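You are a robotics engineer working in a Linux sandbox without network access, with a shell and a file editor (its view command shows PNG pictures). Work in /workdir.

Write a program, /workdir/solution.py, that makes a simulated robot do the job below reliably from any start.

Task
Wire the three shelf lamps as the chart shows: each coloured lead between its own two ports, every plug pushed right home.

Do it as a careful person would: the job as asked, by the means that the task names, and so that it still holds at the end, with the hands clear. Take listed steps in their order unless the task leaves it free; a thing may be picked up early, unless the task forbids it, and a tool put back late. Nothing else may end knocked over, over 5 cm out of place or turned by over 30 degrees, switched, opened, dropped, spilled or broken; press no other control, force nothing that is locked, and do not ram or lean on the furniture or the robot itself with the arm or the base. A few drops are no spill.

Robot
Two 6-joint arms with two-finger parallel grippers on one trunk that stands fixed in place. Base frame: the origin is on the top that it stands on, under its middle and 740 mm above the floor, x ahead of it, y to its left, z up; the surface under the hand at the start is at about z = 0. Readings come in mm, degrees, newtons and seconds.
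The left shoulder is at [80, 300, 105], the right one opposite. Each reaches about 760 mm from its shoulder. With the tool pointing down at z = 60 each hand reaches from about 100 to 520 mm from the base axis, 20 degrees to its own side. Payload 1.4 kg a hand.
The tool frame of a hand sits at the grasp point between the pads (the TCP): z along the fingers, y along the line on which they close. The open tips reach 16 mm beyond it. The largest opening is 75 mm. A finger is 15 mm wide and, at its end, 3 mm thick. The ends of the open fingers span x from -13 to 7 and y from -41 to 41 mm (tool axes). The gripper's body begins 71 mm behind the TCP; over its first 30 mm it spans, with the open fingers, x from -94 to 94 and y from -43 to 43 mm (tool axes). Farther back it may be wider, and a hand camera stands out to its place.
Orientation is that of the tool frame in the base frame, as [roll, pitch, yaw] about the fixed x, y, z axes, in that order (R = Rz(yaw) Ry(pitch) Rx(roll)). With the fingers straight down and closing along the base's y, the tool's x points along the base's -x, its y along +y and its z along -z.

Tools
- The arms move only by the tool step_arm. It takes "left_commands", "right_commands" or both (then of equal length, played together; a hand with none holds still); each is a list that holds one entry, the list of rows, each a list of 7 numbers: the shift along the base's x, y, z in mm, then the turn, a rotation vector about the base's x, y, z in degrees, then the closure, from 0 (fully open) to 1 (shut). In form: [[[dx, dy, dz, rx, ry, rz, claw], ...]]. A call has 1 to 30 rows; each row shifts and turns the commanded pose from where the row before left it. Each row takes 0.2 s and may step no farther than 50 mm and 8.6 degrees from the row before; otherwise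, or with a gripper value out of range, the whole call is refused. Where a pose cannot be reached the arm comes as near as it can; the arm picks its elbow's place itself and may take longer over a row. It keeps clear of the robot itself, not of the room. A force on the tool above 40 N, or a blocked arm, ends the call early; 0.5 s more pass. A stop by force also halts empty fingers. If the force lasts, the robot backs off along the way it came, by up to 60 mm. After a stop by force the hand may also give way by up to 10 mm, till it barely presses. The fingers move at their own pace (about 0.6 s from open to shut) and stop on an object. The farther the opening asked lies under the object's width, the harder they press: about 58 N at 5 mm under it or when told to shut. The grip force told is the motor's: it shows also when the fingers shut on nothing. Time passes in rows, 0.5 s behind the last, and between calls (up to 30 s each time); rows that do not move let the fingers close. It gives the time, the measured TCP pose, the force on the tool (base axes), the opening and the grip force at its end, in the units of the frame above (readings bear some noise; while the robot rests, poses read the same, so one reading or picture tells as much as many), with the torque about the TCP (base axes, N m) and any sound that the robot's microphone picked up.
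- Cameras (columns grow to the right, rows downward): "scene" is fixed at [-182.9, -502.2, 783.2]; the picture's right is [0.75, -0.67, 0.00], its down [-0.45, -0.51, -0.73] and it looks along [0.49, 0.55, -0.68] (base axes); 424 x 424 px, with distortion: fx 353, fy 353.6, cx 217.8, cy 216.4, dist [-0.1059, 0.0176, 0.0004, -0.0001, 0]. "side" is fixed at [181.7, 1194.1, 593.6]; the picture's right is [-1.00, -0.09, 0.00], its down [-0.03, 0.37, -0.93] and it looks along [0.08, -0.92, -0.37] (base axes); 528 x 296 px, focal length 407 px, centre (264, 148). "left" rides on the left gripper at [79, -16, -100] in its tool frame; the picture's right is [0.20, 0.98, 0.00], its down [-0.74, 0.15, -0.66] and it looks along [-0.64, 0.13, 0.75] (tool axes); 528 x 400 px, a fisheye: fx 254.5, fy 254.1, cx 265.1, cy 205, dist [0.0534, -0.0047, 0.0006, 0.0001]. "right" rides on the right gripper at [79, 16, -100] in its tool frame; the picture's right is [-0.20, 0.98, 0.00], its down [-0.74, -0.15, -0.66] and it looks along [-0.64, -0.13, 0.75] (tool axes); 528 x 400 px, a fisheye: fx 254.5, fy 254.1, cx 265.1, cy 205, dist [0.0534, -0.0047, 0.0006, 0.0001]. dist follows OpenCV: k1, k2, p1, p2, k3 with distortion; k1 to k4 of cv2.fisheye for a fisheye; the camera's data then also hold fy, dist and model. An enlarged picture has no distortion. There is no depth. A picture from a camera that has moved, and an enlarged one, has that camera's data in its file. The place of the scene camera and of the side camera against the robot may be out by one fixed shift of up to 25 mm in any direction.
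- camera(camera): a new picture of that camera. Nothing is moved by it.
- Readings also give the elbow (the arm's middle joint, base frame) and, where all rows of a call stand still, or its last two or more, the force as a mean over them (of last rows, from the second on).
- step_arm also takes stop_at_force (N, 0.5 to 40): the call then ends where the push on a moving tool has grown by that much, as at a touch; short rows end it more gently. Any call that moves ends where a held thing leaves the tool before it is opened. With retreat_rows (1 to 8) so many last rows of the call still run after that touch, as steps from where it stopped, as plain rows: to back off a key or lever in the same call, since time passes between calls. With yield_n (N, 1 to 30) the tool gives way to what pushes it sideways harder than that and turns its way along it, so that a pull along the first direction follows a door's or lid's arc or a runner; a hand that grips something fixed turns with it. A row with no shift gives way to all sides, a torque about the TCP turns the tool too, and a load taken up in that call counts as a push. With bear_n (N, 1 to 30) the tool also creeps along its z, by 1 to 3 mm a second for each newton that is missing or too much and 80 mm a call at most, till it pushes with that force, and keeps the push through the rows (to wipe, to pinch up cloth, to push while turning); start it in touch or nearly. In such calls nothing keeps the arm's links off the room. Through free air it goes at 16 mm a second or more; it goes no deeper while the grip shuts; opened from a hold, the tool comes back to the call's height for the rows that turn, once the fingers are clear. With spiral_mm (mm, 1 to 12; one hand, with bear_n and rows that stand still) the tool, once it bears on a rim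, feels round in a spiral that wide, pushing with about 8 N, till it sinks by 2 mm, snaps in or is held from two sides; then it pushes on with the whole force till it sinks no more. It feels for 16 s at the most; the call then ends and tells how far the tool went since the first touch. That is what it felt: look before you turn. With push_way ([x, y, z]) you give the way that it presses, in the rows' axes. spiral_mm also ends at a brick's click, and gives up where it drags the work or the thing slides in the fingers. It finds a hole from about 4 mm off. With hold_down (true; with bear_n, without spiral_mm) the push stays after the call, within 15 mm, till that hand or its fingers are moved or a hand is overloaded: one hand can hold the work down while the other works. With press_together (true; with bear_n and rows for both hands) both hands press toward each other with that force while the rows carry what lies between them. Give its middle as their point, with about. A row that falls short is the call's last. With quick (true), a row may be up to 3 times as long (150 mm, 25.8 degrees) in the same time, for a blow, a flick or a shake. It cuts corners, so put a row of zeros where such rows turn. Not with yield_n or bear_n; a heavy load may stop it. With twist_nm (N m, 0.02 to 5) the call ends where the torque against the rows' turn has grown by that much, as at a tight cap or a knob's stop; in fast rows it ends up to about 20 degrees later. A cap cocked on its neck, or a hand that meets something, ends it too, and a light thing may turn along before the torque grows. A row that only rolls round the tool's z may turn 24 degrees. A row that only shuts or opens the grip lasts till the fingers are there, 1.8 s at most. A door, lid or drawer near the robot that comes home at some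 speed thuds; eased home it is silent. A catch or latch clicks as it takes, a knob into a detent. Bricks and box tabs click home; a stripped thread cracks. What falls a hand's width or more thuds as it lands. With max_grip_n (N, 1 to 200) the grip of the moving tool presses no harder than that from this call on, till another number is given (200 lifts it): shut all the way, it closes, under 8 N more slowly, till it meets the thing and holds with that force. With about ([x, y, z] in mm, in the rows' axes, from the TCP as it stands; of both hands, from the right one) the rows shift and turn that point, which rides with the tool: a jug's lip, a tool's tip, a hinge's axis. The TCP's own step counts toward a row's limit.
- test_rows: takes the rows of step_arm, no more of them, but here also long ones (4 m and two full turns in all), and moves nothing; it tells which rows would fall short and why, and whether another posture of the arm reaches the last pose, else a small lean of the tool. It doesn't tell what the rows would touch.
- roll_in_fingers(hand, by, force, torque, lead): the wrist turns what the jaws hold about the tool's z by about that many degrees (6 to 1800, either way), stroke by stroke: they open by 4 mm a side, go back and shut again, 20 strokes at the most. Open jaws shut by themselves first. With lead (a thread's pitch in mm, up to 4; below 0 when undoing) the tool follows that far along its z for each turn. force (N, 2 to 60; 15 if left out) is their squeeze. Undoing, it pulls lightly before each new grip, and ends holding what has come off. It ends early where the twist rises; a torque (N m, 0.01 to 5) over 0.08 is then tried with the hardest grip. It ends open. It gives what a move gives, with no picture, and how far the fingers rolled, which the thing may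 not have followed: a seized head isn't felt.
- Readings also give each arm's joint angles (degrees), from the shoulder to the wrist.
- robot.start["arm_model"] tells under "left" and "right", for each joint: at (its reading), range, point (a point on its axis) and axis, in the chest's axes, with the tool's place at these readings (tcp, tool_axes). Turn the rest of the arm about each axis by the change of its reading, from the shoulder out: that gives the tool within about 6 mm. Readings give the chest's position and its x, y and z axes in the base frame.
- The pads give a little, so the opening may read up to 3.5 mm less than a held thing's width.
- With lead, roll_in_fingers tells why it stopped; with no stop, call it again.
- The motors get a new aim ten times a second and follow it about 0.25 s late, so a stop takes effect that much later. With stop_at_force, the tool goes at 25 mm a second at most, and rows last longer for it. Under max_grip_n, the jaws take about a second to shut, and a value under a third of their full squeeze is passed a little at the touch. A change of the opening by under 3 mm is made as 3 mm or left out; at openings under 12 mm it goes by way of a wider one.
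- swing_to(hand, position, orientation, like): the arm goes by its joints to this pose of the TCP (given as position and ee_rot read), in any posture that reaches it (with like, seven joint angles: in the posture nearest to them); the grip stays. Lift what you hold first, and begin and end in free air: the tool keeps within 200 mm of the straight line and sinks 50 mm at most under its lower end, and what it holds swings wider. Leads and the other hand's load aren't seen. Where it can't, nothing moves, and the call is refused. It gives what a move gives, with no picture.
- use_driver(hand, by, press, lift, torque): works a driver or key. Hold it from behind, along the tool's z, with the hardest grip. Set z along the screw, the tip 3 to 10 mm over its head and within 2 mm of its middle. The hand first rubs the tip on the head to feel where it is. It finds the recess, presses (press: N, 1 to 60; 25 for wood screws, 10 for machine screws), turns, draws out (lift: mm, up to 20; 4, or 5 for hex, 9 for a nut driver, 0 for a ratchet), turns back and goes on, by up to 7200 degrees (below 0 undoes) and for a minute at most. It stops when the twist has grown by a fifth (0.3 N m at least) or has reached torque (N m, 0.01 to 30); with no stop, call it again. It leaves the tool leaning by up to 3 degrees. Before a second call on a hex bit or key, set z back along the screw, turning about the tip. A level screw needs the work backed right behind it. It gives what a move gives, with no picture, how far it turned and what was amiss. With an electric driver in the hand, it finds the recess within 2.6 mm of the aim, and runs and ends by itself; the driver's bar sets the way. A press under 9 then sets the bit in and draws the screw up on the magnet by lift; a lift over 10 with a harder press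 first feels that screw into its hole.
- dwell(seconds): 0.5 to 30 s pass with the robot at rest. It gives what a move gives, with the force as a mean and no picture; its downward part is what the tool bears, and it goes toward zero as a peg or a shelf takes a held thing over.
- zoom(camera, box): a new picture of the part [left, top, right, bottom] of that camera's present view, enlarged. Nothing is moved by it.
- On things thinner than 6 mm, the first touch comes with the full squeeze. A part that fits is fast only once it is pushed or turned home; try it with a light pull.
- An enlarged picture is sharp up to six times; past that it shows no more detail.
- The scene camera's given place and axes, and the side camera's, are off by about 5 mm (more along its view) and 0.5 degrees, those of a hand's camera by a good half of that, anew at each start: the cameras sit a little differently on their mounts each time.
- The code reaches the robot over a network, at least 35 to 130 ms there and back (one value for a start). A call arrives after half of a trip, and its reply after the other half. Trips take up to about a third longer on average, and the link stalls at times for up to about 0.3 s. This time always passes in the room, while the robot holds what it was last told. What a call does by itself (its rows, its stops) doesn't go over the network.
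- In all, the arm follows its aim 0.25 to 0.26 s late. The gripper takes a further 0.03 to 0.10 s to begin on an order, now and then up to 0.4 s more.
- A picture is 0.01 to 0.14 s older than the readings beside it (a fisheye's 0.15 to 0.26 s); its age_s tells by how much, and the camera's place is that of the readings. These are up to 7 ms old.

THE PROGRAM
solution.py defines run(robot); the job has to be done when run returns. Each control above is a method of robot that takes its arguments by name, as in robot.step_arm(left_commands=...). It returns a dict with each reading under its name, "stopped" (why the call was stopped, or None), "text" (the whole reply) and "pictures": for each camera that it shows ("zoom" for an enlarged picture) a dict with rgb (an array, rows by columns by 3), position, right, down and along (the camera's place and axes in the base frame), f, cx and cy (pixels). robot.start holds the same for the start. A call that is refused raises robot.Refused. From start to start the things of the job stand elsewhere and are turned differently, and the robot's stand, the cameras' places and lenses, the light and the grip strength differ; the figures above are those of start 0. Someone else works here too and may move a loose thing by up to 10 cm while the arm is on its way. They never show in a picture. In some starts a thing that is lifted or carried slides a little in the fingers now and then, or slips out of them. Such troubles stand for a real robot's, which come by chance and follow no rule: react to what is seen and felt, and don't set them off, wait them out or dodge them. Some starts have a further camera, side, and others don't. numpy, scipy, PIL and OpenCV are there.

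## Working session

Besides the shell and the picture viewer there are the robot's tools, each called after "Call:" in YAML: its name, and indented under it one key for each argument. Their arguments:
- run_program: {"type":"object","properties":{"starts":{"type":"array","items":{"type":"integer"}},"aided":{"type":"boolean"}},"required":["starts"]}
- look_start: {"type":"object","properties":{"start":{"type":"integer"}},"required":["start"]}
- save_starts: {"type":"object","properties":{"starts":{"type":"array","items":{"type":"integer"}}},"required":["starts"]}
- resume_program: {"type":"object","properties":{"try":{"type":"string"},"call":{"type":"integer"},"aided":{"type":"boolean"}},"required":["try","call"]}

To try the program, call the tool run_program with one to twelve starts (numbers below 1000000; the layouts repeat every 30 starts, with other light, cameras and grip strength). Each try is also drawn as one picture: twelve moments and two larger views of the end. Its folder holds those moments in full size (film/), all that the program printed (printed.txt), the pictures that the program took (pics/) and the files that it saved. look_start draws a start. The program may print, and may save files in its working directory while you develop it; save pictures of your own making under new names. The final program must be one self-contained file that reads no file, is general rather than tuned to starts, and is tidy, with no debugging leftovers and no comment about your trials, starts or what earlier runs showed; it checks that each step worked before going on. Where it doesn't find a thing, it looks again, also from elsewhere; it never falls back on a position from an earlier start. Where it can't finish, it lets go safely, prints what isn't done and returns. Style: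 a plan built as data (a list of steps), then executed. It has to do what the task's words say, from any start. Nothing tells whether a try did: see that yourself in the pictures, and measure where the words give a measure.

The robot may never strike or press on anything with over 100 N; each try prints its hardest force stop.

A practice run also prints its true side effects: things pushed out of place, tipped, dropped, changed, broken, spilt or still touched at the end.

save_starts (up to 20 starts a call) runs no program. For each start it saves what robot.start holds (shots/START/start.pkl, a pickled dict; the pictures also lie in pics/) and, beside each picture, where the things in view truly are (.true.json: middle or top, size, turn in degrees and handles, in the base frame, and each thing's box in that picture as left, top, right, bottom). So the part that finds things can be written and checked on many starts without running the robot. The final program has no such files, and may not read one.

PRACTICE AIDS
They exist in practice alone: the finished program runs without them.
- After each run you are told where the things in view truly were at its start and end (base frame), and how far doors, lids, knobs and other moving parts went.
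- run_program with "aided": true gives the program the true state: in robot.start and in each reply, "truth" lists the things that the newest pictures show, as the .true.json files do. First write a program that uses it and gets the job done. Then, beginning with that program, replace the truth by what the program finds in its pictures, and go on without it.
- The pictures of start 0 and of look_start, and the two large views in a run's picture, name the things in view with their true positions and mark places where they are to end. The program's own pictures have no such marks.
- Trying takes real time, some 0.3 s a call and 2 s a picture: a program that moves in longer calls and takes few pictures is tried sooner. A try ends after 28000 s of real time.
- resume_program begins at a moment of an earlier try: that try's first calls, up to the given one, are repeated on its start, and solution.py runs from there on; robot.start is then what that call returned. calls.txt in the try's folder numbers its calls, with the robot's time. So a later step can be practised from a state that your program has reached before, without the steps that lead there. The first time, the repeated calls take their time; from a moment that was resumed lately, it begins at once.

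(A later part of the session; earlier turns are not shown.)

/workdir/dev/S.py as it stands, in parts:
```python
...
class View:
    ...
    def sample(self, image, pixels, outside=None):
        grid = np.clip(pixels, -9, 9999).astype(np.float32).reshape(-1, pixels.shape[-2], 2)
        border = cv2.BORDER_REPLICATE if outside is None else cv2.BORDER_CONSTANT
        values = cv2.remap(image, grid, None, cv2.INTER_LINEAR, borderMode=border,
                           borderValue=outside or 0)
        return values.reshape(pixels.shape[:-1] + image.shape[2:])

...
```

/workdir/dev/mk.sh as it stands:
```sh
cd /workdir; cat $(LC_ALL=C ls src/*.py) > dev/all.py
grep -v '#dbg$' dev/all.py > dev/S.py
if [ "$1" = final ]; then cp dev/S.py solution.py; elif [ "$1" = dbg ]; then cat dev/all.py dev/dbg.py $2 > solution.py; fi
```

```bash
cd /workdir; sed -n 400,762p src/h_job.py
```

```text
        self.hover(arm, grasp_pose(frame @ beside, grasp), 0 if grasp.pinch.side else grasp.pinch.gap)
        view = self.close_up(arm, middle_of(frame), 70)
        seen, score = refind_plug(view, frame, plug.colour)
        keep(view, "v", arm, plug=seen, guess=frame, colour=plug.colour, table=self.table[arm.side])  #dbg
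        note("  hover", twist_of(inverse(frame) @ seen), round(score, 2))  #dbg
        if score < (0.15 if grasp.pinch.side else 0.35):
            raise Trouble(f"the {plug.colour} plug is no longer there")
        frame = (blend(frame, seen, 0.7) if score > 0.6 else frame) @ beside
        if grasp.pinch.side:
            self.rake(grasp, frame)
        self.pinch_plug(grasp, frame, plug.colour)
        self.carried = plug.colour
        self.sightings = [old for old in self.sightings
                          if old.colour != plug.colour or distance(old.middle, plug.middle) > 25]

    def lift_clear(self, arm, aside, anyway):
        """Lift the held plug, first drawing it aside from under the cables that lie over it."""
        down, back = arm.tool(), -(arm.tool() @ arm.held)[:3, 0] * [1, 1, 0]
        for last, shift in enumerate((aside, aside + 25 * back)):
            if shift.any():
                note("  draw out", shift)  #dbg
                with suppress(Short):
                    arm.move(shifted(down, shift + Z * 3), 8)
            low = shifted(down, (arm.tool() - down)[:3, 3] * [1, 1, 0] + Z * 3)
            arm.move(shifted(low, Z * 32), 12)
            view = self.masked(self.measure_hold(arm))
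            if not cable_on_top(view, arm.tool() @ arm.held, self.carried, self.tied()) or anyway and last:
                return
            note("  cable on top")  #dbg
            with suppress(Short):
                arm.move(low, 10)
        raise Trouble(f"another cable lies over the {self.carried} plug")

    def measure_hold(self, arm):
        """Put right how the plug sits in the fingers, where it may have slid. Gives the picture."""
        if arm.opening < 8:
            raise Trouble(f"the {self.carried} plug slipped out")
        guess = arm.tool() @ arm.held
        view = self.close_up(arm, middle_of(guess), 55)
        for slide in (0, -6, 6):
            frame, share = fit_near_plug(view, guess @ pose(X * slide), self.carried, (2, 0.5, 2, 0.01, 3, 1.2))
            view.fitted = share > (0.7 if slide else 0.55)
            if view.fitted:
                arm.held = inverse(arm.tool()) @ frame
                break
        keep(view, "h", arm, plug=arm.tool() @ arm.held, guess=guess, colour=self.carried, table=self.table[arm.side])  #dbg
        note("  hold", twist_of(inverse(guess) @ arm.tool() @ arm.held), round(share, 2), slide)  #dbg
        return view

    # ---- putting it down

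    def resting_places(self, grasp, port):
        """Free spots that the hand can lay its plug on, the best first: the plug's frame and the tool's pose."""
        arm, colour, goal = grasp.arm, self.carried, port_place(port)
        here = (arm.tool() @ arm.held)[:3, 3]
        hoops = [self.ends(other) for other in self.tied() - {colour}]

        def cost(frame):
            middle = middle_of(frame)
            crowd = sum(bell(distance(middle, plug.middle), 35) for plug in self.sightings)
            crowd += sum(bell(distance(middle, place), 50) for other, _, place in self.laid if other == port)
            crowd += sum(bell(hoop_depth(ends, middle), 25) for ends in hoops)
            return 0.4 * distance(middle, goal) + 0.2 * distance(middle, here) + abs(heading_of(frame)) + 150 * crowd

        frames = [lying((x, y), heading) for x in (-100, -130, -165, -200) for y in np.arange(-300, 301, 30) + goal[1]
                  for heading in range(-150, 181, 30)
                  if all(distance(np.array([x, y]), end) < 290 for end in self.anchors(colour))]
        for frame in sorted(frames, key=cost)[:500]:
            tool = shifted(grasp_pose(frame, grasp), Z * 2)
            joints = arm.joints_for(tool)
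            if joints is not None and not arm.chain.cramped(joints) and all(
                    stance(arm, shifted(tool, Z * up), OPEN, self.seated, 6) is not None for up in (0, 70)):
                yield frame, tool

    def lay_aside(self, grasp, port):
        """Lay the held plug where it can be taken straight to its port, even if its cable swings it round."""
        arm, colour, here = grasp.arm, self.carried, grasp.arm.tool() @ grasp.arm.held
        choices = []
        for frame, tool in self.resting_places(grasp._replace(swivel=180 * round(grasp.swivel / 180)), port):
            trail = (frame - here)[:3, 3] + 100 * here[:3, 0]
            swing = np.clip(wrapped(np.degrees(np.arctan2(trail[1], trail[0])) - heading_of(frame)), -50, 50)
            postures = (frame @ pose(axes=turn(Z * angle)) for angle in (0, swing))
            direct = [any(way.direct for way in islice(self.grasps(there, PINCHES[:1], port), 1)) for there in postures]
            choices.append((sum(direct), frame, tool))
            if all(direct) or len(choices) > 60:
                break
        if not choices:
            raise Trouble(f"there is no place for the {colour} plug")
        _, frame, tool = max(choices, key=lambda choice: choice[0])
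        note("  lay", frame[:2, 3], round(heading_of(frame)), _, len(choices))  #dbg
        self.laid.append((port, arm, middle_of(frame)))
        self.go(arm, shifted(tool, Z * 20), height=85)
        arm.move(shifted(tool, Z * 2), 5)
        self.let_go(arm)
        self.sightings.insert(0, Plug(colour, frame, 1))

    def drag(self, colour, spot, tail=None):
        """Pull a plug that can't be taken out into the open by its own cable. Gives whether there was a way."""
        for behind in (50, 110, 0):
            view = self.look_down_on(spot - behind * X)
            for frame, shift in pulls(view, colour, spot, tail, self.tied())[:80] if view else ():
                place = frame[:3, 3]
                if any(distance(place, old) < 20 for old in self.missed[-4:]) or any(
                        tugs_at(end, place, shift, spot) for end in self.anchors(colour)):
                    continue
                for arm, lean, swivel in product(self.nearest_arms(place), (0, 20), (0, 180)):
                    tool = grasp_pose(frame, Grasp(arm, Pinch(0, 20, 0.5), lean, swivel))
                    if self.clear_at(arm, tool, OPEN, (0 * Z, 70 * Z, shift, shift + 70 * Z)):
                        note("  drag", place[:2], round(heading_of(frame)), shift)  #dbg
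                        self.pull_cable(arm, tool, shift)
                        self.last_seen[colour] = spot + shift
                        return True
        return False

    def pull_cable(self, arm, tool, shift):
        self.hover(arm, tool, 20)
        self.descend(arm, tool)
        arm.grip(0)
        note("  shut", arm.opening)  #dbg
        if arm.opening < 0.5:
            self.missed.append(tool[:3, 3])
            raise Trouble("the fingers missed the cable")
        with suppress(Stopped):
            arm.move(shifted(tool, shift + Z * 4), 5, stop_at_force=20)
        self.let_go(arm)

    # ---- putting it in

    def line_up(self, arm, port, offset):
        """Run the plug's tip up to the hole until it gets there in line. Gives the joints and their lead."""
        goal = seated_frame(port, -BARREL - 3) @ pose(offset) @ inverse(arm.held)
        end, start = (arm.joints_for(shifted(goal, -back * X), arm.joints) for back in (0, 12))
        if end is None or start is None:
            raise Trouble(f"the {arm.side} arm can't reach {port}")
        way = np.where(end >= start, 1.0, -1.0)
        start = end - way * np.maximum(np.abs(end - start), 0.7)
        lead = 0.8 * way * FRICTION
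        for run_up in range(6):
            arm.play([start + lead - 1.6 * way * FRICTION] * 3 + list(np.linspace(start, end, 7) + lead))
            miss = carry(arm.tool() @ arm.held, X * BARREL) - port_place(port) - offset
            note("  line", miss)  #dbg
            if np.hypot(*miss[1:]) < 0.8 + 0.15 * run_up and abs(miss[0] + 3) < 2.5:
                break
            lead += (0.75 if run_up == 0 else 0.5) * np.clip(end - arm.joints, -2, 2)
        if np.hypot(*miss[1:]) > 2.8:
            raise Trouble(f"something holds the hand back from {port}")
        return end, lead

    def press(self, arm, home, lead, forces, rock=0):
        """Press the held plug in with these forces, rocking it by so many degrees, and ease off.

        Gives whether it snapped.
        """
        slopes, text = arm.chain.slopes(home, carry(arm.held, X * BARREL / 2))[1], ""
        tilts = [turn(X * 45 * k) @ Y * rock * (1 < k < len(forces) - 1) for k in range(len(forces))]
        try:
            text += arm.play([home + lead + arm.strain(home, X * force)
                              + np.linalg.solve(slopes, np.r_[0, 0, 0, tilt @ arm.base()[:3, :3]])
                              for force, tilt in zip(forces, tilts)])
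            arm.play([home + arm.strain(home, X * force) for force in (18, 12, 6, 2, 0)])
        except Stopped as stop:
            text += stop.text
        note("  pressed", (arm.tool() @ arm.held)[:3, 3], "snap" in text, rock, max(forces))  #dbg
        return "snap" in text

    def push_in(self, arm, port, offset):
        """One try at the hole. Gives whether the plug snapped home."""
        end, lead = self.line_up(arm, port, offset)
        home = arm.joints_for(seated_frame(port, -2) @ pose(offset) @ inverse(arm.held), end)
        if home is None:
            raise Trouble(f"the {arm.side} arm can't reach {port}")
        snapped = "snap" in arm.play(list(np.linspace(end, home, 8)[1:] + lead) + [
            home + lead / 2 + arm.strain(home, X * force) for force in np.linspace(1, 8, 6)])
        miss = (arm.tool() @ arm.held)[:3, 3] - port_place(port)
        note("  touch", miss)  #dbg
        if not snapped and np.abs(miss[1:]).max() > 5:
            return False
        snapped |= self.press(arm, home, lead / 2, PUSH)
        return snapped or (arm.tool() @ arm.held)[0, 3] > -6.5 and self.press(arm, home, lead / 2, ROCKING_PUSH, 5)

    def insert(self, arm, port):
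        """Carry the held plug to its port, close along the board where the hoops are low, and put it in.

        Gives False if it has come to sit in the fingers so that it has to be taken anew.
        """
        tool = arm.tool()
        ahead = shifted(tool, [max(0, -80 - tool[0, 3]), 0, 90 - tool[2, 3]])
        if any(hoop_depth(self.ends(other), tool[:3, 3]) > -30 for other in self.tied() - {self.carried}):
            if stance(arm, ahead, OPEN, self.seated, 10) is not None:
                self.go(arm, ahead, height=90)
        front = seated_frame(port, -BARREL - 14)
        self.go(arm, front @ inverse(arm.held), height=90)
        for tries, offset in enumerate((0 * Z, 0 * Z, 2 * Z)):
            arm.bias = np.zeros(6)
            arm.move(front @ inverse(arm.held), 6)
            self.observe(arm)
            unsure = not self.measure_hold(arm).fitted
            if unsure and tries > 1 or not self.fits(arm, arm.held, port, 1):
                return False
            if self.push_in(arm, port, offset):
                self.seated.add(port)
                self.let_go(arm)
                return True
        raise Trouble(f"the {self.carried} plug did not go into {port}")

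    def connect(self, port):
        """Put a plug of the chart's colour into this port. After a failure, it is first pulled into the open."""
        colour, setbacks, dragged = self.wiring[port], self.failures[port] % 3, False
        self.checked.clear()
        for _ in range(5):
            try:
                plug, cables = self.locate(port)
            except Hidden:
                if self.drag(colour, self.last_seen.get(colour, port_place(port) - 60 * X)):
                    continue
                break
            pinches, cost = free_pinches(*cables)
            grasp = next(self.grasps(plug.frame, pinches, port), None)
            note("  grasp", grasp and (grasp.arm.side, grasp[1:]))  #dbg
            buried = cost > 30 or pinches[0].side != 0 and plug.frame[0, 3] > -60
            wanted, setbacks = setbacks + (cost > 10) + (buried and not dragged) > 1, 0
            if (grasp is None or wanted) and self.drag(colour, plug.middle, plug.frame):
                dragged = True
                continue
            if grasp is None:
                break
            arm, tool = grasp.arm, grasp_pose(plug.frame @ pose(Y * grasp.pinch.side), grasp)
            aside = next((shift for shift in ways_out(plug.frame, cables, grasp.pinch.side)
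                          if self.clear_at(arm, tool, grasp.pinch.gap, (shift, shift + 70 * Z))), 0 * Z)
            self.take(plug, grasp)
            self.lift_clear(arm, aside, anyway=self.failures[port] > 1)
            if grasp.direct and self.fits(arm, arm.held, port) and self.insert(arm, port):
                return
            self.lay_aside(grasp, port)
        for other in self.seated.intersection(self.ends(colour)) if self.failures[port] % 3 == 2 else ():
            self.unplug(other)
        raise Trouble(f"no {colour} plug could be taken")

    # ---- checking

    def overlook(self, port, used, aslant):
        """Bring a camera high over a port, in line with the face of its box and away from the places used."""
        def serves(camera):
            across, down, along = carry(inverse(camera), [port_place(port), port_place(port) - 40 * X]).T
            ahead, aside, up = camera[:3, 3] - port_place(port)
            in_sight = (-0.7 * along < down) & (down < -0.22 * along) & (np.abs(across) < 0.5 * along)
            return in_sight.all() and abs(ahead) < 8 and 0.45 * aslant <= abs(aside) / up < 1.2

        arm, choices = self.active, []
        if arm and not used and arm.tool()[2, 3] > 100 and serves(arm.tool() @ arm.mount):
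            return arm
        leans, backs = ((0, 20, 35), (90, 120, 150, 180)) if aslant else ((-35, -20, 0, 20), (0, 60, 120, 180))
        for arm, height, swing, sign, lean, back in product(self.arms, (300, 260, 220, 185), (90, 105, 120, 150, 60),
                                                            (1, -1), leans, backs):
            tool = leaning((0, 0, 0), sign * swing, lean)
            tool = shifted(tool, [0, PORTS[port] - sign * back, height] - (tool @ arm.mount)[:3, 3])
            if serves(tool @ arm.mount):
                stale = any(np.linalg.norm((tool @ arm.mount)[:3, 3] - place) < 50 for place in used)
                choices.append((swing - height + back / 3 - 50 * (arm is self.active) + 500 * stale, arm, tool))
        arm = self.best_in_reach(choices, 20)
        if arm is None:
            raise Hidden(f"no camera gets over {port}")
        self.observe(arm)
        return arm

    def sights(self, port, count, aslant=False):
        """The plug at a port, as it is found in pictures from so many places."""
        used = []
        for _ in range(count):
            arm = self.overlook(port, used, aslant)
            view = self.close_up(arm, port_place(port) - 15 * X, 75)
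            used.append(view.frame[:3, 3])
            keep(view, "s", arm, port=port, colour=self.wiring[port], table=self.table[arm.side])  #dbg
            plug = find_in_port(view, port, self.wiring[port])
            note("  check", port, aslant, plug and (round(-plug.frame[0, 3], 2), round(carry(plug.frame, -X * BODY)[1] - PORTS[port], 1), round(plug.score, 2)), view.frame[:3, 3] - port_place(port), true_depth(port))  #dbg
            if plug is not None:
                yield plug

    def hangs(self, port):
        """Whether a plug droops from its port, which shows only from aslant."""
        try:
            return all(abs(carry(plug.frame, -X * BODY)[1] - PORTS[port]) > 3.7 for plug in self.sights(port, 2, True))
        except Hidden:
            return False

    def check(self, port):
        """See that the plug is in this port and right home. Press it if it stands out, take it out if it droops."""
        colour, plugs, home = self.wiring[port], [], False
        for limit, plug in zip(HOME, self.sights(port, len(HOME))):
            plugs.append(plug)
            out = -np.mean([seen.frame[0, 3] for seen in plugs])
            if home := out < limit + 0.4 * self.pressed[port]:
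                break
        if not plugs:
            self.seated.discard(port)
            self.last_seen[colour] = port_place(port) - 80 * X
            raise Trouble(f"the {colour} plug has come out of {port}")
        doubtful = not home or plugs[-1].score < 0.8 or any(arm.heard_pop for arm in self.arms)
        if doubtful and self.hangs(port):
            self.unplug(port)
            raise Trouble(f"the {colour} plug hung loose in {port}")
        if home:
            self.checked.add(port)
        else:
            self.pressed[port] += 1
            self.press_again(port, out)

    def pinch_in_port(self, port, out, pinch):
        """Take hold of the plug that stands so far out of this port. Gives the grasp."""
        frame = seated_frame(port, -out)
        for arm, lean in product(self.nearest_arms(frame[:3, 3]), LEANS):
            grasp = Grasp(arm, pinch, lean)
            tool = grasp_pose(frame, grasp)
            if self.clear_at(arm, tool, pinch.gap, (X * out, Z * 45), [port]):
                self.checked.clear()
                self.hover(arm, shifted(tool, -X * 12), pinch.gap)
                arm.move(shifted(tool, [-10, 0, 8]), 6)
                self.pinch_plug(grasp, frame, self.wiring[port])
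                return grasp
        raise Trouble(f"no hand gets to the plug in {port}")

    def press_again(self, port, out):
        arm = self.pinch_in_port(port, out, Pinch(17, 24)).arm
        home = arm.joints_for(shifted(arm.tool(), X * max(0, out - 2)), arm.joints)
        self.press(arm, arm.joints if home is None else home, 0, FIRM_PUSH)
        self.let_go(arm)

    def unplug(self, port):
        """Draw a plug out of its port, with the fingers low enough for one that droops, and lay it down."""
        grasp = self.pinch_in_port(port, 0, Pinch(19, 26, -8))
        arm, before, home = grasp.arm, grasp.arm.tool(), grasp.arm.joints
        arm.move(shifted(before, -X * 40), 2.5)
        if (before - arm.tool())[0, 3] < 22:
            self.press(arm, home, 0, FIRM_PUSH)
            self.failures[port] += 3
            raise Trouble(f"the plug is stuck in {port}")
        self.seated.discard(port)
        self.carried = self.wiring[port]
        self.lay_aside(grasp._replace(pinch=PINCHES[0]), port)

    # ---- after trouble

    def recover(self):
        """Lay down what is carried, and lift the hand clear."""
        arm = self.active
        if arm is None:
            return
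        try:
            if self.carried is not None:
                plug = arm.tool() @ arm.held
                self.last_seen[self.carried] = middle_of(plug)
                if arm.opening > 3 and plug[2, 3] > AXIS_Z + 8:
                    back = X * min(0, -90 - plug[0, 3])
                    arm.move(shifted(arm.tool(), back), 10)
                    self.last_seen[self.carried] += back
                    arm.move(shifted(arm.tool(), Z * max(AXIS_Z + 5 - plug[2, 3], 22 - arm.tool()[2, 3])), 8)
        except Trouble as trouble:
            print(trouble)
        try:
            if arm.tool()[2, 3] < 70 or arm.gap < 10:
                self.let_go(arm)
        except Trouble as trouble:
            print(trouble)
```

```bash
cd /workdir; grep -n "!!\|way back\|EXC" runs/038_start126270/log.txt | head -20; for r in 036_start169199 036_start476102 038_start126270; do echo "--- $r"; grep -n -B14 "holds the hand back" runs/$r/log.txt | cut -c1-190 | head -40; done
```

```text
17:    0 c16   way back 5
204:  733 c198 !! something holds the hand back from dimmer out
--- 036_start169199
303-  511 c288   shut 11.3
304-  511 c288   draw out [ -3.2 -29.8   0. ]
305-  514 c291     pic 088h
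306-  514 c291   hold [-1.6 -0.4  1.6  0.  -1.9 -0.3] 0.95 0
307-  522 c294   fix [-1.3 -2.5  0.8 -0.4  0.3 -0.1] 0.68 1
308-  522 c294     pic 089w
309-  522 c295     pic 090h
310-  522 c295   hold [ 1.6  0.1 -0.6 -0.  -0.2  0.5] 0.95 0
311-  525 c296   line [ 2.8 -5.   2.8]
312-  528 c297   line [ 2.3 -0.2  3.8]
313-  530 c298   line [-0.3 -0.9 -0. ]
314-  533 c299   line [-1.9 -1.6 -1.9]
315-  536 c300   line [-2.5 -1.1 -1.1]
316-  538 c301   line [-1.9  2.8  3.6]
317:  538 c301 !! something holds the hand back from splitter 1
--- 036_start476102
69-   97 c59     ~ r [ -33.3 -344.2   40.4] F [-4.1, 1.0, -2.5] ['stopped in row 16 (right hand): the arm was blocked; the commanded pose is now the measured one']
70-   97 c59   pressed [  -2.5 -343.3   30.3] False 5 25
71-   99 c61   fix [-0.7  0.2  0.6  0.1 -0.2 -0.1] 0.74 2
72-   99 c61     pic 018w
73-   99 c62     pic 019h
74-   99 c62   hold [ 0.8  0.2 -0.6  0.   0.1  0.3] 0.92 0
75-   99 c63     test 1 every row is in reach
76-   99 c64     test 1 every row is in reach
77-  102 c65   line [-3.2 -1.4 -0.9]
78-  105 c66   line [-4.4 -0.8 -1. ]
79-  107 c67   line [-3.2  0.9  0.7]
80-  110 c68   line [0.3 1.  4.3]
81-  112 c69   line [-1.5  0.4  2.9]
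82-  115 c70   line [-4.9 -1.5 -2.7]
83:  115 c70 !! something holds the hand back from green lamp
--- 038_start126270
190-  707 c184   shut 11.4
191-  707 c184   draw out [-2.9 14.7  0. ]
192-  710 c187     pic 053h
193-  710 c187   hold [-0.8  0.5  0.   0.   0.8  4.8] 0.85 0
194-  717 c191   fix [-1.5 -0.3  0.3 -0.2 -0.5 -0.1] 0.74 0
195-  717 c191     pic 054w
196-  717 c192     pic 055h
197-  717 c192   hold [-1.1 -0.   0.3  0.  -5.4 -2.9] 1.0 0
198-  721 c193   line [ -7.7 -19.    5.9]
199-  723 c194   line [ -7.9 -15.1   0.5]
200-  726 c195   line [ -8.  -13.   -0.2]
201-  728 c196   line [ -7.5 -11.7  -1.5]
202-  731 c197   line [ -5.7 -10.2  -0.4]
203-  733 c198   line [-3.9 -9.8 -0.3]
204:  733 c198 !! something holds the hand back from dimmer out
```

```bash
cd /workdir; cat dev/dbg.py; for r in runs/035_* runs/036_*; do echo "$r: $(grep -c '!!' $r/log.txt) $(tail -1 $r/log.txt | cut -c1-60)"; grep '!!' $r/log.txt | cut -c1-120; done
```

```text
import pickle, time as _time
np.set_printoptions(precision=1, suppress=True, linewidth=200)
_S = dict(n=0, t=0, calls=0, truth=None, log=open('log.txt', 'w'))
def note(*a):
    print(f"{_S['t']:5.0f} c{_S['calls']}", *a, file=_S['log'], flush=True)
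def keep(view, kind, arm, **more):
    _S['n'] += 1; name = f"{_S['n']:03d}{kind}"
    print(f"{_S['t']:5.0f} c{_S['calls']}", '    pic', name, file=_S['log'], flush=True)
    pickle.dump(dict(rgb=view.rgb.astype(np.uint8), f=view.focal[0], fy=view.focal[1], cx=view.centre[0] + .5, cy=view.centre[1] + .5,
                     model='fisheye' if view.fisheye is not None else None, dist=view.fisheye, frame=view.frame, hidden=view.hidden > .5,
                     mount=arm.mount, side=arm.side, gap=arm.opening, held=arm.held, joints=arm.joints, truth=_S['truth'], **more), open(name + '.pkl', 'wb'))
def trace(arm, L):
    _S['t'] = L['time']
    extra = [l for l in L['text'].split('\n') if not l.startswith(('right_', 'chest', 'left_', 'time', 'stops so far')) and 'joints allow' not in l]
    F = L[arm.side + '_contact_force']
    if extra or np.linalg.norm(F) > 14: note('    ~', arm.side[0], arm.tool()[:3, 3], 'F', F, extra or '')
def true_depth(port):
    t = _S['truth']
    if not t: return ''
    t = t['things'] if isinstance(t, dict) else t
    by = -_S['job'].arms[0].base()[1, 3]
    return [o['centre'][0] for o in t if 'plug' in o['name'] and o['centre'][2] > 25 and abs(o['centre'][1] - by - PORTS[port]) < 18]
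_init = Job.__init__
def _job_init(self, robot): _init(self, robot); _S['job'] = self
Job.__init__ = _job_init
class _Spy:
    def __init__(s, r): s.r = r; s.start = r.start; s.Refused = r.Refused
    def __getattr__(s, k):
        def f(**a):
            _S['calls'] += 1; L = getattr(s.r, k)(**a)
            if L.get('truth'): _S['truth'] = L['truth']
            return L
        return f
_run = run
def run(robot): _run(_Spy(robot))
TIME_LIMIT = 1300
_trace = trace
def trace(arm, L):
    _trace(arm, L)
    if L['time'] > 1450: note('CAP'); raise SystemExit
runs/035_start266107: 0   789 c423 == take the hands away
runs/035_start367449: 0   680 c383 == take the hands away
runs/035_start43520: 0   715 c399 == take the hands away
runs/035_start536059: 0   646 c355 == take the hands away
runs/035_start627335: 1   731 c404 == take the hands away
  391 c222 !! another cable lies over the blue plug
runs/035_start655964: 1   892 c498 == take the hands away
  762 c425 !! the fingers did not get down to the lead
runs/035_start693731: 0   695 c385 == take the hands away
runs/035_start742333: 1   922 c528 == take the hands away
  446 c258 !! the fingers did not shut on the black plug alone
runs/035_start744188: 0   699 c393 == take the hands away
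runs/035_start796690: 0   723 c434 == take the hands away
runs/035_start841102: 0   751 c411 == take the hands away
runs/035_start842232: 4  1231 c679 == take the hands away
  467 c266 !! the fingers did not shut on the black plug alone
  862 c478 !! the orange plug has come out of green lamp
  879 c487 !! no orange plug could be taken
  924 c509 !! no orange plug could be taken
runs/036_start126270: 83   766 c1697     ~ l [-171.7  232.8   60.2] F [0.5, 0.6, -0.2
  418 c263 !! the left arm was stopped (stopped in row 2 (left hand): the force on the tool passed its limit at 40 N (th
  420 c281 !! the left arm has no clear way
  423 c295 !! the left arm has no clear way
  427 c313 !! the left arm has no clear way
  430 c327 !! the left arm has no clear way
  433 c345 !! the left arm has no clear way
  437 c357 !! the left arm has no clear way
  440 c375 !! the left arm has no clear way
  443 c389 !! the left arm has no clear way
  446 c407 !! the left arm has no clear way
  450 c421 !! the left arm has no clear way
  453 c439 !! the left arm has no clear way
  457 c453 !! the left arm has no clear way
  460 c471 !! the left arm has no clear way
  463 c483 !! the left arm has no clear way
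  466 c501 !! the left arm has no clear way
  470 c513 !! the left arm has no clear way
  473 c531 !! the left arm has no clear way
  476 c543 !! the left arm has no clear way
  479 c561 !! the left arm has no clear way
  483 c573 !! the left arm has no clear way
  486 c591 !! the left arm has no clear way
  489 c605 !! the left arm has no clear way
  493 c623 !! the left arm has no clear way
  496 c635 !! the left arm has no clear way
  500 c653 !! the left arm has no clear way
  503 c665 !! the left arm has no clear way
  506 c683 !! the left arm has no clear way
  510 c695 !! the left arm has no clear way
  514 c713 !! the left arm has no clear way
  517 c727 !! the left arm has no clear way
  521 c745 !! the left arm has no clear way
  525 c765 !! the left arm has no clear way
  530 c785 !! the left arm has no clear way
  535 c805 !! the left arm has no clear way
  540 c825 !! the left arm has no clear way
  545 c845 !! the left arm has no clear way
  551 c865 !! the left arm has no clear way
  556 c885 !! the left arm has no clear way
  561 c905 !! the left arm has no clear way
  567 c925 !! the left arm has no clear way
  572 c945 !! the left arm has no clear way
  578 c965 !! the left arm has no clear way
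  584 c985 !! the left arm has no clear way
  589 c1005 !! the left arm has no clear way
  595 c1025 !! the left arm has no clear way
  601 c1045 !! the left arm has no clear way
  606 c1065 !! the left arm has no clear way
  612 c1083 !! the left arm has no clear way
  617 c1101 !! the left arm has no clear way
  622 c1119 !! the left arm has no clear way
  627 c1137 !! the left arm has no clear way
  632 c1155 !! the left arm has no clear way
  637 c1173 !! the left arm has no clear way
  642 c1191 !! the left arm has no clear way
  647 c1209 !! the left arm has no clear way
  653 c1227 !! the left arm has no clear way
  657 c1245 !! the left arm has no clear way
  661 c1263 !! the left arm has no clear way
  665 c1281 !! the left arm has no clear way
  670 c1299 !! the left arm has no clear way
  674 c1317 !! the left arm has no clear way
  678 c1335 !! the left arm has no clear way
  682 c1353 !! the left arm has no clear way
  686 c1371 !! the left arm has no clear way
  690 c1389 !! the left arm has no clear way
  694 c1407 !! the left arm has no clear way
  699 c1425 !! the left arm has no clear way
  703 c1443 !! the left arm has no clear way
  707 c1461 !! the left arm has no clear way
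  711 c1479 !! the left arm has no clear way
  716 c1497 !! the left arm has no clear way
  720 c1515 !! the left arm has no clear way
  724 c1533 !! the left arm has no clear way
  728 c1551 !! the left arm has no clear way
  733 c1569 !! the left arm has no clear way
  737 c1587 !! the left arm has no clear way
  742 c1605 !! the left arm has no clear way
  746 c1623 !! the left arm has no clear way
  751 c1641 !! the left arm has no clear way
  755 c1659 !! the left arm has no clear way
  758 c1677 !! the left arm has no clear way
  762 c1695 !! the left arm has no clear way
runs/036_start169199: 1   822 c450 == take the hands away
  538 c301 !! something holds the hand back from splitter 1
runs/036_start257374: 0   682 c382 == take the hands away
runs/036_start259826: 1   729 c400 == take the hands away
  233 c134 !! the blue plug did not go into splitter in
runs/036_start380461: 0   796 c458 == take the hands away
runs/036_start389286: 0   660 c362 == take the hands away
runs/036_start472733: 0   706 c372 == take the hands away
runs/036_start476102: 2   860 c479 == take the hands away
  115 c70 !! something holds the hand back from green lamp
  198 c116 !! the fingers did not get down to the lead
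runs/036_start652977: 3   929 c516 == take the hands away
  362 c217 !! the fingers did not get down to the lead
  463 c276 !! the fingers did not shut on the black plug alone
  782 c444 !! the black plug did not go into splitter 2
runs/036_start65998: 0   813 c465 == take the hands away
runs/036_start777804: 0   714 c433 == take the hands away
runs/036_start868713: 0   713 c405 == take the hands away
```

```bash
cd /workdir; sed -n 150,260p runs/038_start126270/log.txt | cut -c1-200
```

```text
  641 c147     pic 041g
  641 c147   between [ 1.2 -0.4 -0.2  0.  -0.4  0.5] 0.97
  642 c148   shut 11.3
  644 c150     pic 042h
  644 c150   hold [ 0.3  0.3  0.2 -0.  -0.7  0.7] 1.0 0
  653 c154   fix [ 0.8 -3.2 -1.7 -0.3 -0.3  0.3] 0.67 1
  653 c154     pic 043w
  653 c155     pic 044h
  653 c155   hold [ 0.3  0.1 -0.1 -0.  -0.3  0.2] 1.0 0
  656 c156   line [-6.1  2.9  7.5]
  659 c157   line [-3.5  3.   2.7]
  662 c158   line [-3.7  0.9  1.5]
  664 c159   line [-5.3  1.9 -3.2]
  667 c160   line [-4.2  1.1 -2. ]
  669 c161   line [-3.1  0.  -0.4]
  672 c162   touch [-3.3  0.9  0.8]
  674 c163     ~ l [-17.6   1.7  47.1] F [-25.4, 4.7, -4.5] ['heard: snap']
  676 c164   pressed [ 0.8 -0.8 34.2] True 0 24
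  679 c166 == put a blue plug into dimmer out
  682 c168   fix [ 0.4  1.7  0.1  0.1  0.1 -0. ] 0.87 1
  682 c168     pic 045w
  682 c169     pic 046c
  682 c169   seen
  685 c171   fix [-0.2 -1.5  0.2 -0.3 -0.2  0.1] 0.88 1
  685 c171     pic 047w
  685 c171   seen blu[-48.1 107. ]11/0.99
  688 c173   fix [-2.1  1.5 -0.1  0.3  0.2  0.2] 0.79 1
  688 c173     pic 048w
  688 c173   seen blu[-48.4 106.1]11/0.95
  688 c174     pic 049t
  688 c174   top [-47.5 106.5] 11 0.98 732 1518
  688 c174   pinch Pinch(along=19, gap=28.0, tips=2.5, side=0) 1.8 1.8
  688 c174   grasp ('left', (Pinch(along=19, gap=28.0, tips=2.5, side=0), 35, 0, True))
  698 c178   fix [ 7.3 -4.8 -5.2 -1.6 -1.6 -1. ] 0.52 0
  698 c178     pic 050w
  698 c179     pic 051v
  698 c179   hover [-3.1  0.5  0.  -0.  -0.  -0.7] 0.66
  705 c182   down [-1.8  1.3  0.2]
  705 c183     pic 052g
  705 c183   between [0.2 1.2 0.1 0.2 4.1 1.8] 0.7
  707 c184   shut 11.4
  707 c184   draw out [-2.9 14.7  0. ]
  710 c187     pic 053h
  710 c187   hold [-0.8  0.5  0.   0.   0.8  4.8] 0.85 0
  717 c191   fix [-1.5 -0.3  0.3 -0.2 -0.5 -0.1] 0.74 0
  717 c191     pic 054w
  717 c192     pic 055h
  717 c192   hold [-1.1 -0.   0.3  0.  -5.4 -2.9] 1.0 0
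  721 c193   line [ -7.7 -19.    5.9]
  723 c194   line [ -7.9 -15.1   0.5]
  726 c195   line [ -8.  -13.   -0.2]
  728 c196   line [ -7.5 -11.7  -1.5]
  731 c197   line [ -5.7 -10.2  -0.4]
  733 c198   line [-3.9 -9.8 -0.3]
  733 c198 !! something holds the hand back from dimmer out
  740 c202 plan dimmer out
  740 c202 == put a blue plug into dimmer out
  742 c204   fix [-0.3 -1.   0.4 -0.3 -0.1  0. ] 0.88 1
  742 c204     pic 056w
  742 c204   seen blu[-99.5  80.7]-51/0.85
  745 c206   fix [ 0.4 -1.6  0.1 -0.3 -0.1  0.1] 0.74 0
  745 c206     pic 057w
  745 c206   seen blu[-100.6   81.4]-52/0.90
  745 c207     pic 058t
  745 c207   top [-100.1   81.6] -51 0.92 948 2050
  745 c207   pinch Pinch(along=12, gap=18, tips=2.5, side=-8) 15.6 16.5
  745 c207   grasp ('left', (Pinch(along=12, gap=18, tips=2.5, side=-8), 41, 0, True))
  748 c209   fix [ 2.7  0.   1.5 -0.2 -0.1 -0.2] 0.73 0
  748 c209     pic 059w
  748 c209   seen blu[-100.2   83.3]-50/0.98
  748 c209   drag [-133.9  130.1] 127 [-80.   0.   0.]
  758 c213   fix [-0.6 -0.3 -0.2 -0.1  0.   0.3] 0.65 1
  758 c213     pic 060w
  771 c218   down [ 0.1 -0.3  0.5]
  772 c219   shut 2.1
  783 c224   fix [ 0.2 -1.6  0.1 -0.5 -0.   0. ] 0.76 0
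  783 c224     pic 061w
  783 c225     pic 062c
  783 c225   seen
  783 c226     pic 063t
  783 c226   top [-101.7   83.3] -50 0.0 789 1866
  786 c228   fix [ 1.1 -0.5  0.3  0.   0.1 -0.3] 0.92 1
  786 c228     pic 064w
  786 c229     pic 065c
  786 c229   seen
  789 c231   fix [ 0.7 -2.8  1.8 -0.5 -0.4  0.1] 0.87 0
  789 c231     pic 066w
  789 c231   seen blu[-171.4   76.8]-69/0.99
  792 c233   fix [ 2.5  0.4  1.3 -0.1  0.  -0.3] 0.66 0
  792 c233     pic 067w
  792 c233   seen blu[-171.6   76. ]-68/0.97
  792 c234     pic 068t
  792 c234   top [-171.6   75.5] -68 0.99 157 420
  792 c234   pinch Pinch(along=16, gap=28.0, tips=2.5, side=0) 0.0 0.0
  792 c234   grasp ('left', (Pinch(along=16, gap=28.0, tips=2.5, side=0), 35, 0, True))
  792 c235     test 1 every row is in reach
  797 c237   fix [-0.7 -1.4  3.2 -0.5  0.4 -0.2] 0.53 0
  797 c237     pic 069w
  797 c238     pic 070v
  797 c238   hover [ 3.8  0.1  0.   0.  -0.   0.9] 0.99
  810 c243   down [-1.8  1.1  0. ]
  810 c244     pic 071g
  810 c244   between [-2.6 -0.4  0.9 -0.   0.7  0.7] 0.98
  812 c245   shut 11.2
  812 c245   draw out [-13.9  -5.7   0. ]
  815 c248     pic 072h
  815 c248   hold [ 1.4 -0.3 -1.1 -0.   0.5 -0.6] 0.81 0
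  821 c251   fix [-0.9  0.1  0.1 -0.1  0.1  0. ] 0.78 0
  821 c251     pic 073w
  821 c252     pic 074h
  821 c252   hold [ 0.8  0.2  0.1 -0.  -1.   0.8] 1.0 0
```

```bash
cd /workdir; cp -r src src_v9; sh dev/mk.sh final; cd dev; python undef.py S.py | head -20; awk 'length>120' S.py | wc -l; grep -n "note(\|keep(\|#dbg\|trace(\|truth\|open(" ../solution.py; wc -l ../solution.py; python - <<'E'
import random
random.seed(20261226)
lay=[15,16,17,18,21,25]+random.sample([k for k in range(30) if k not in (15,16,17,18,21,25)],24)
print([30*random.randrange(1000,33000)+l for l in lay])
E
```

```text
unused local hue colour_maps
unused local vivid colour_maps
unused local values likeness
unused local seen likeness
unused local other clearance
unused local arms grasps
unused local bends grasps
unused local slopes press
unused top {'_', 'run'}
long lines 0 lines 1900
0
1900 ../solution.py
[903165, 864406, 508757, 568608, 208281, 553495, 548825, 554636, 547233, 977383, 548589, 977660, 805722, 838772, 161166, 610321, 142849, 248334, 180570, 103372, 815317, 697528, 309310, 246461, 41157, 41614, 941228, 33239, 874853, 559094]
```

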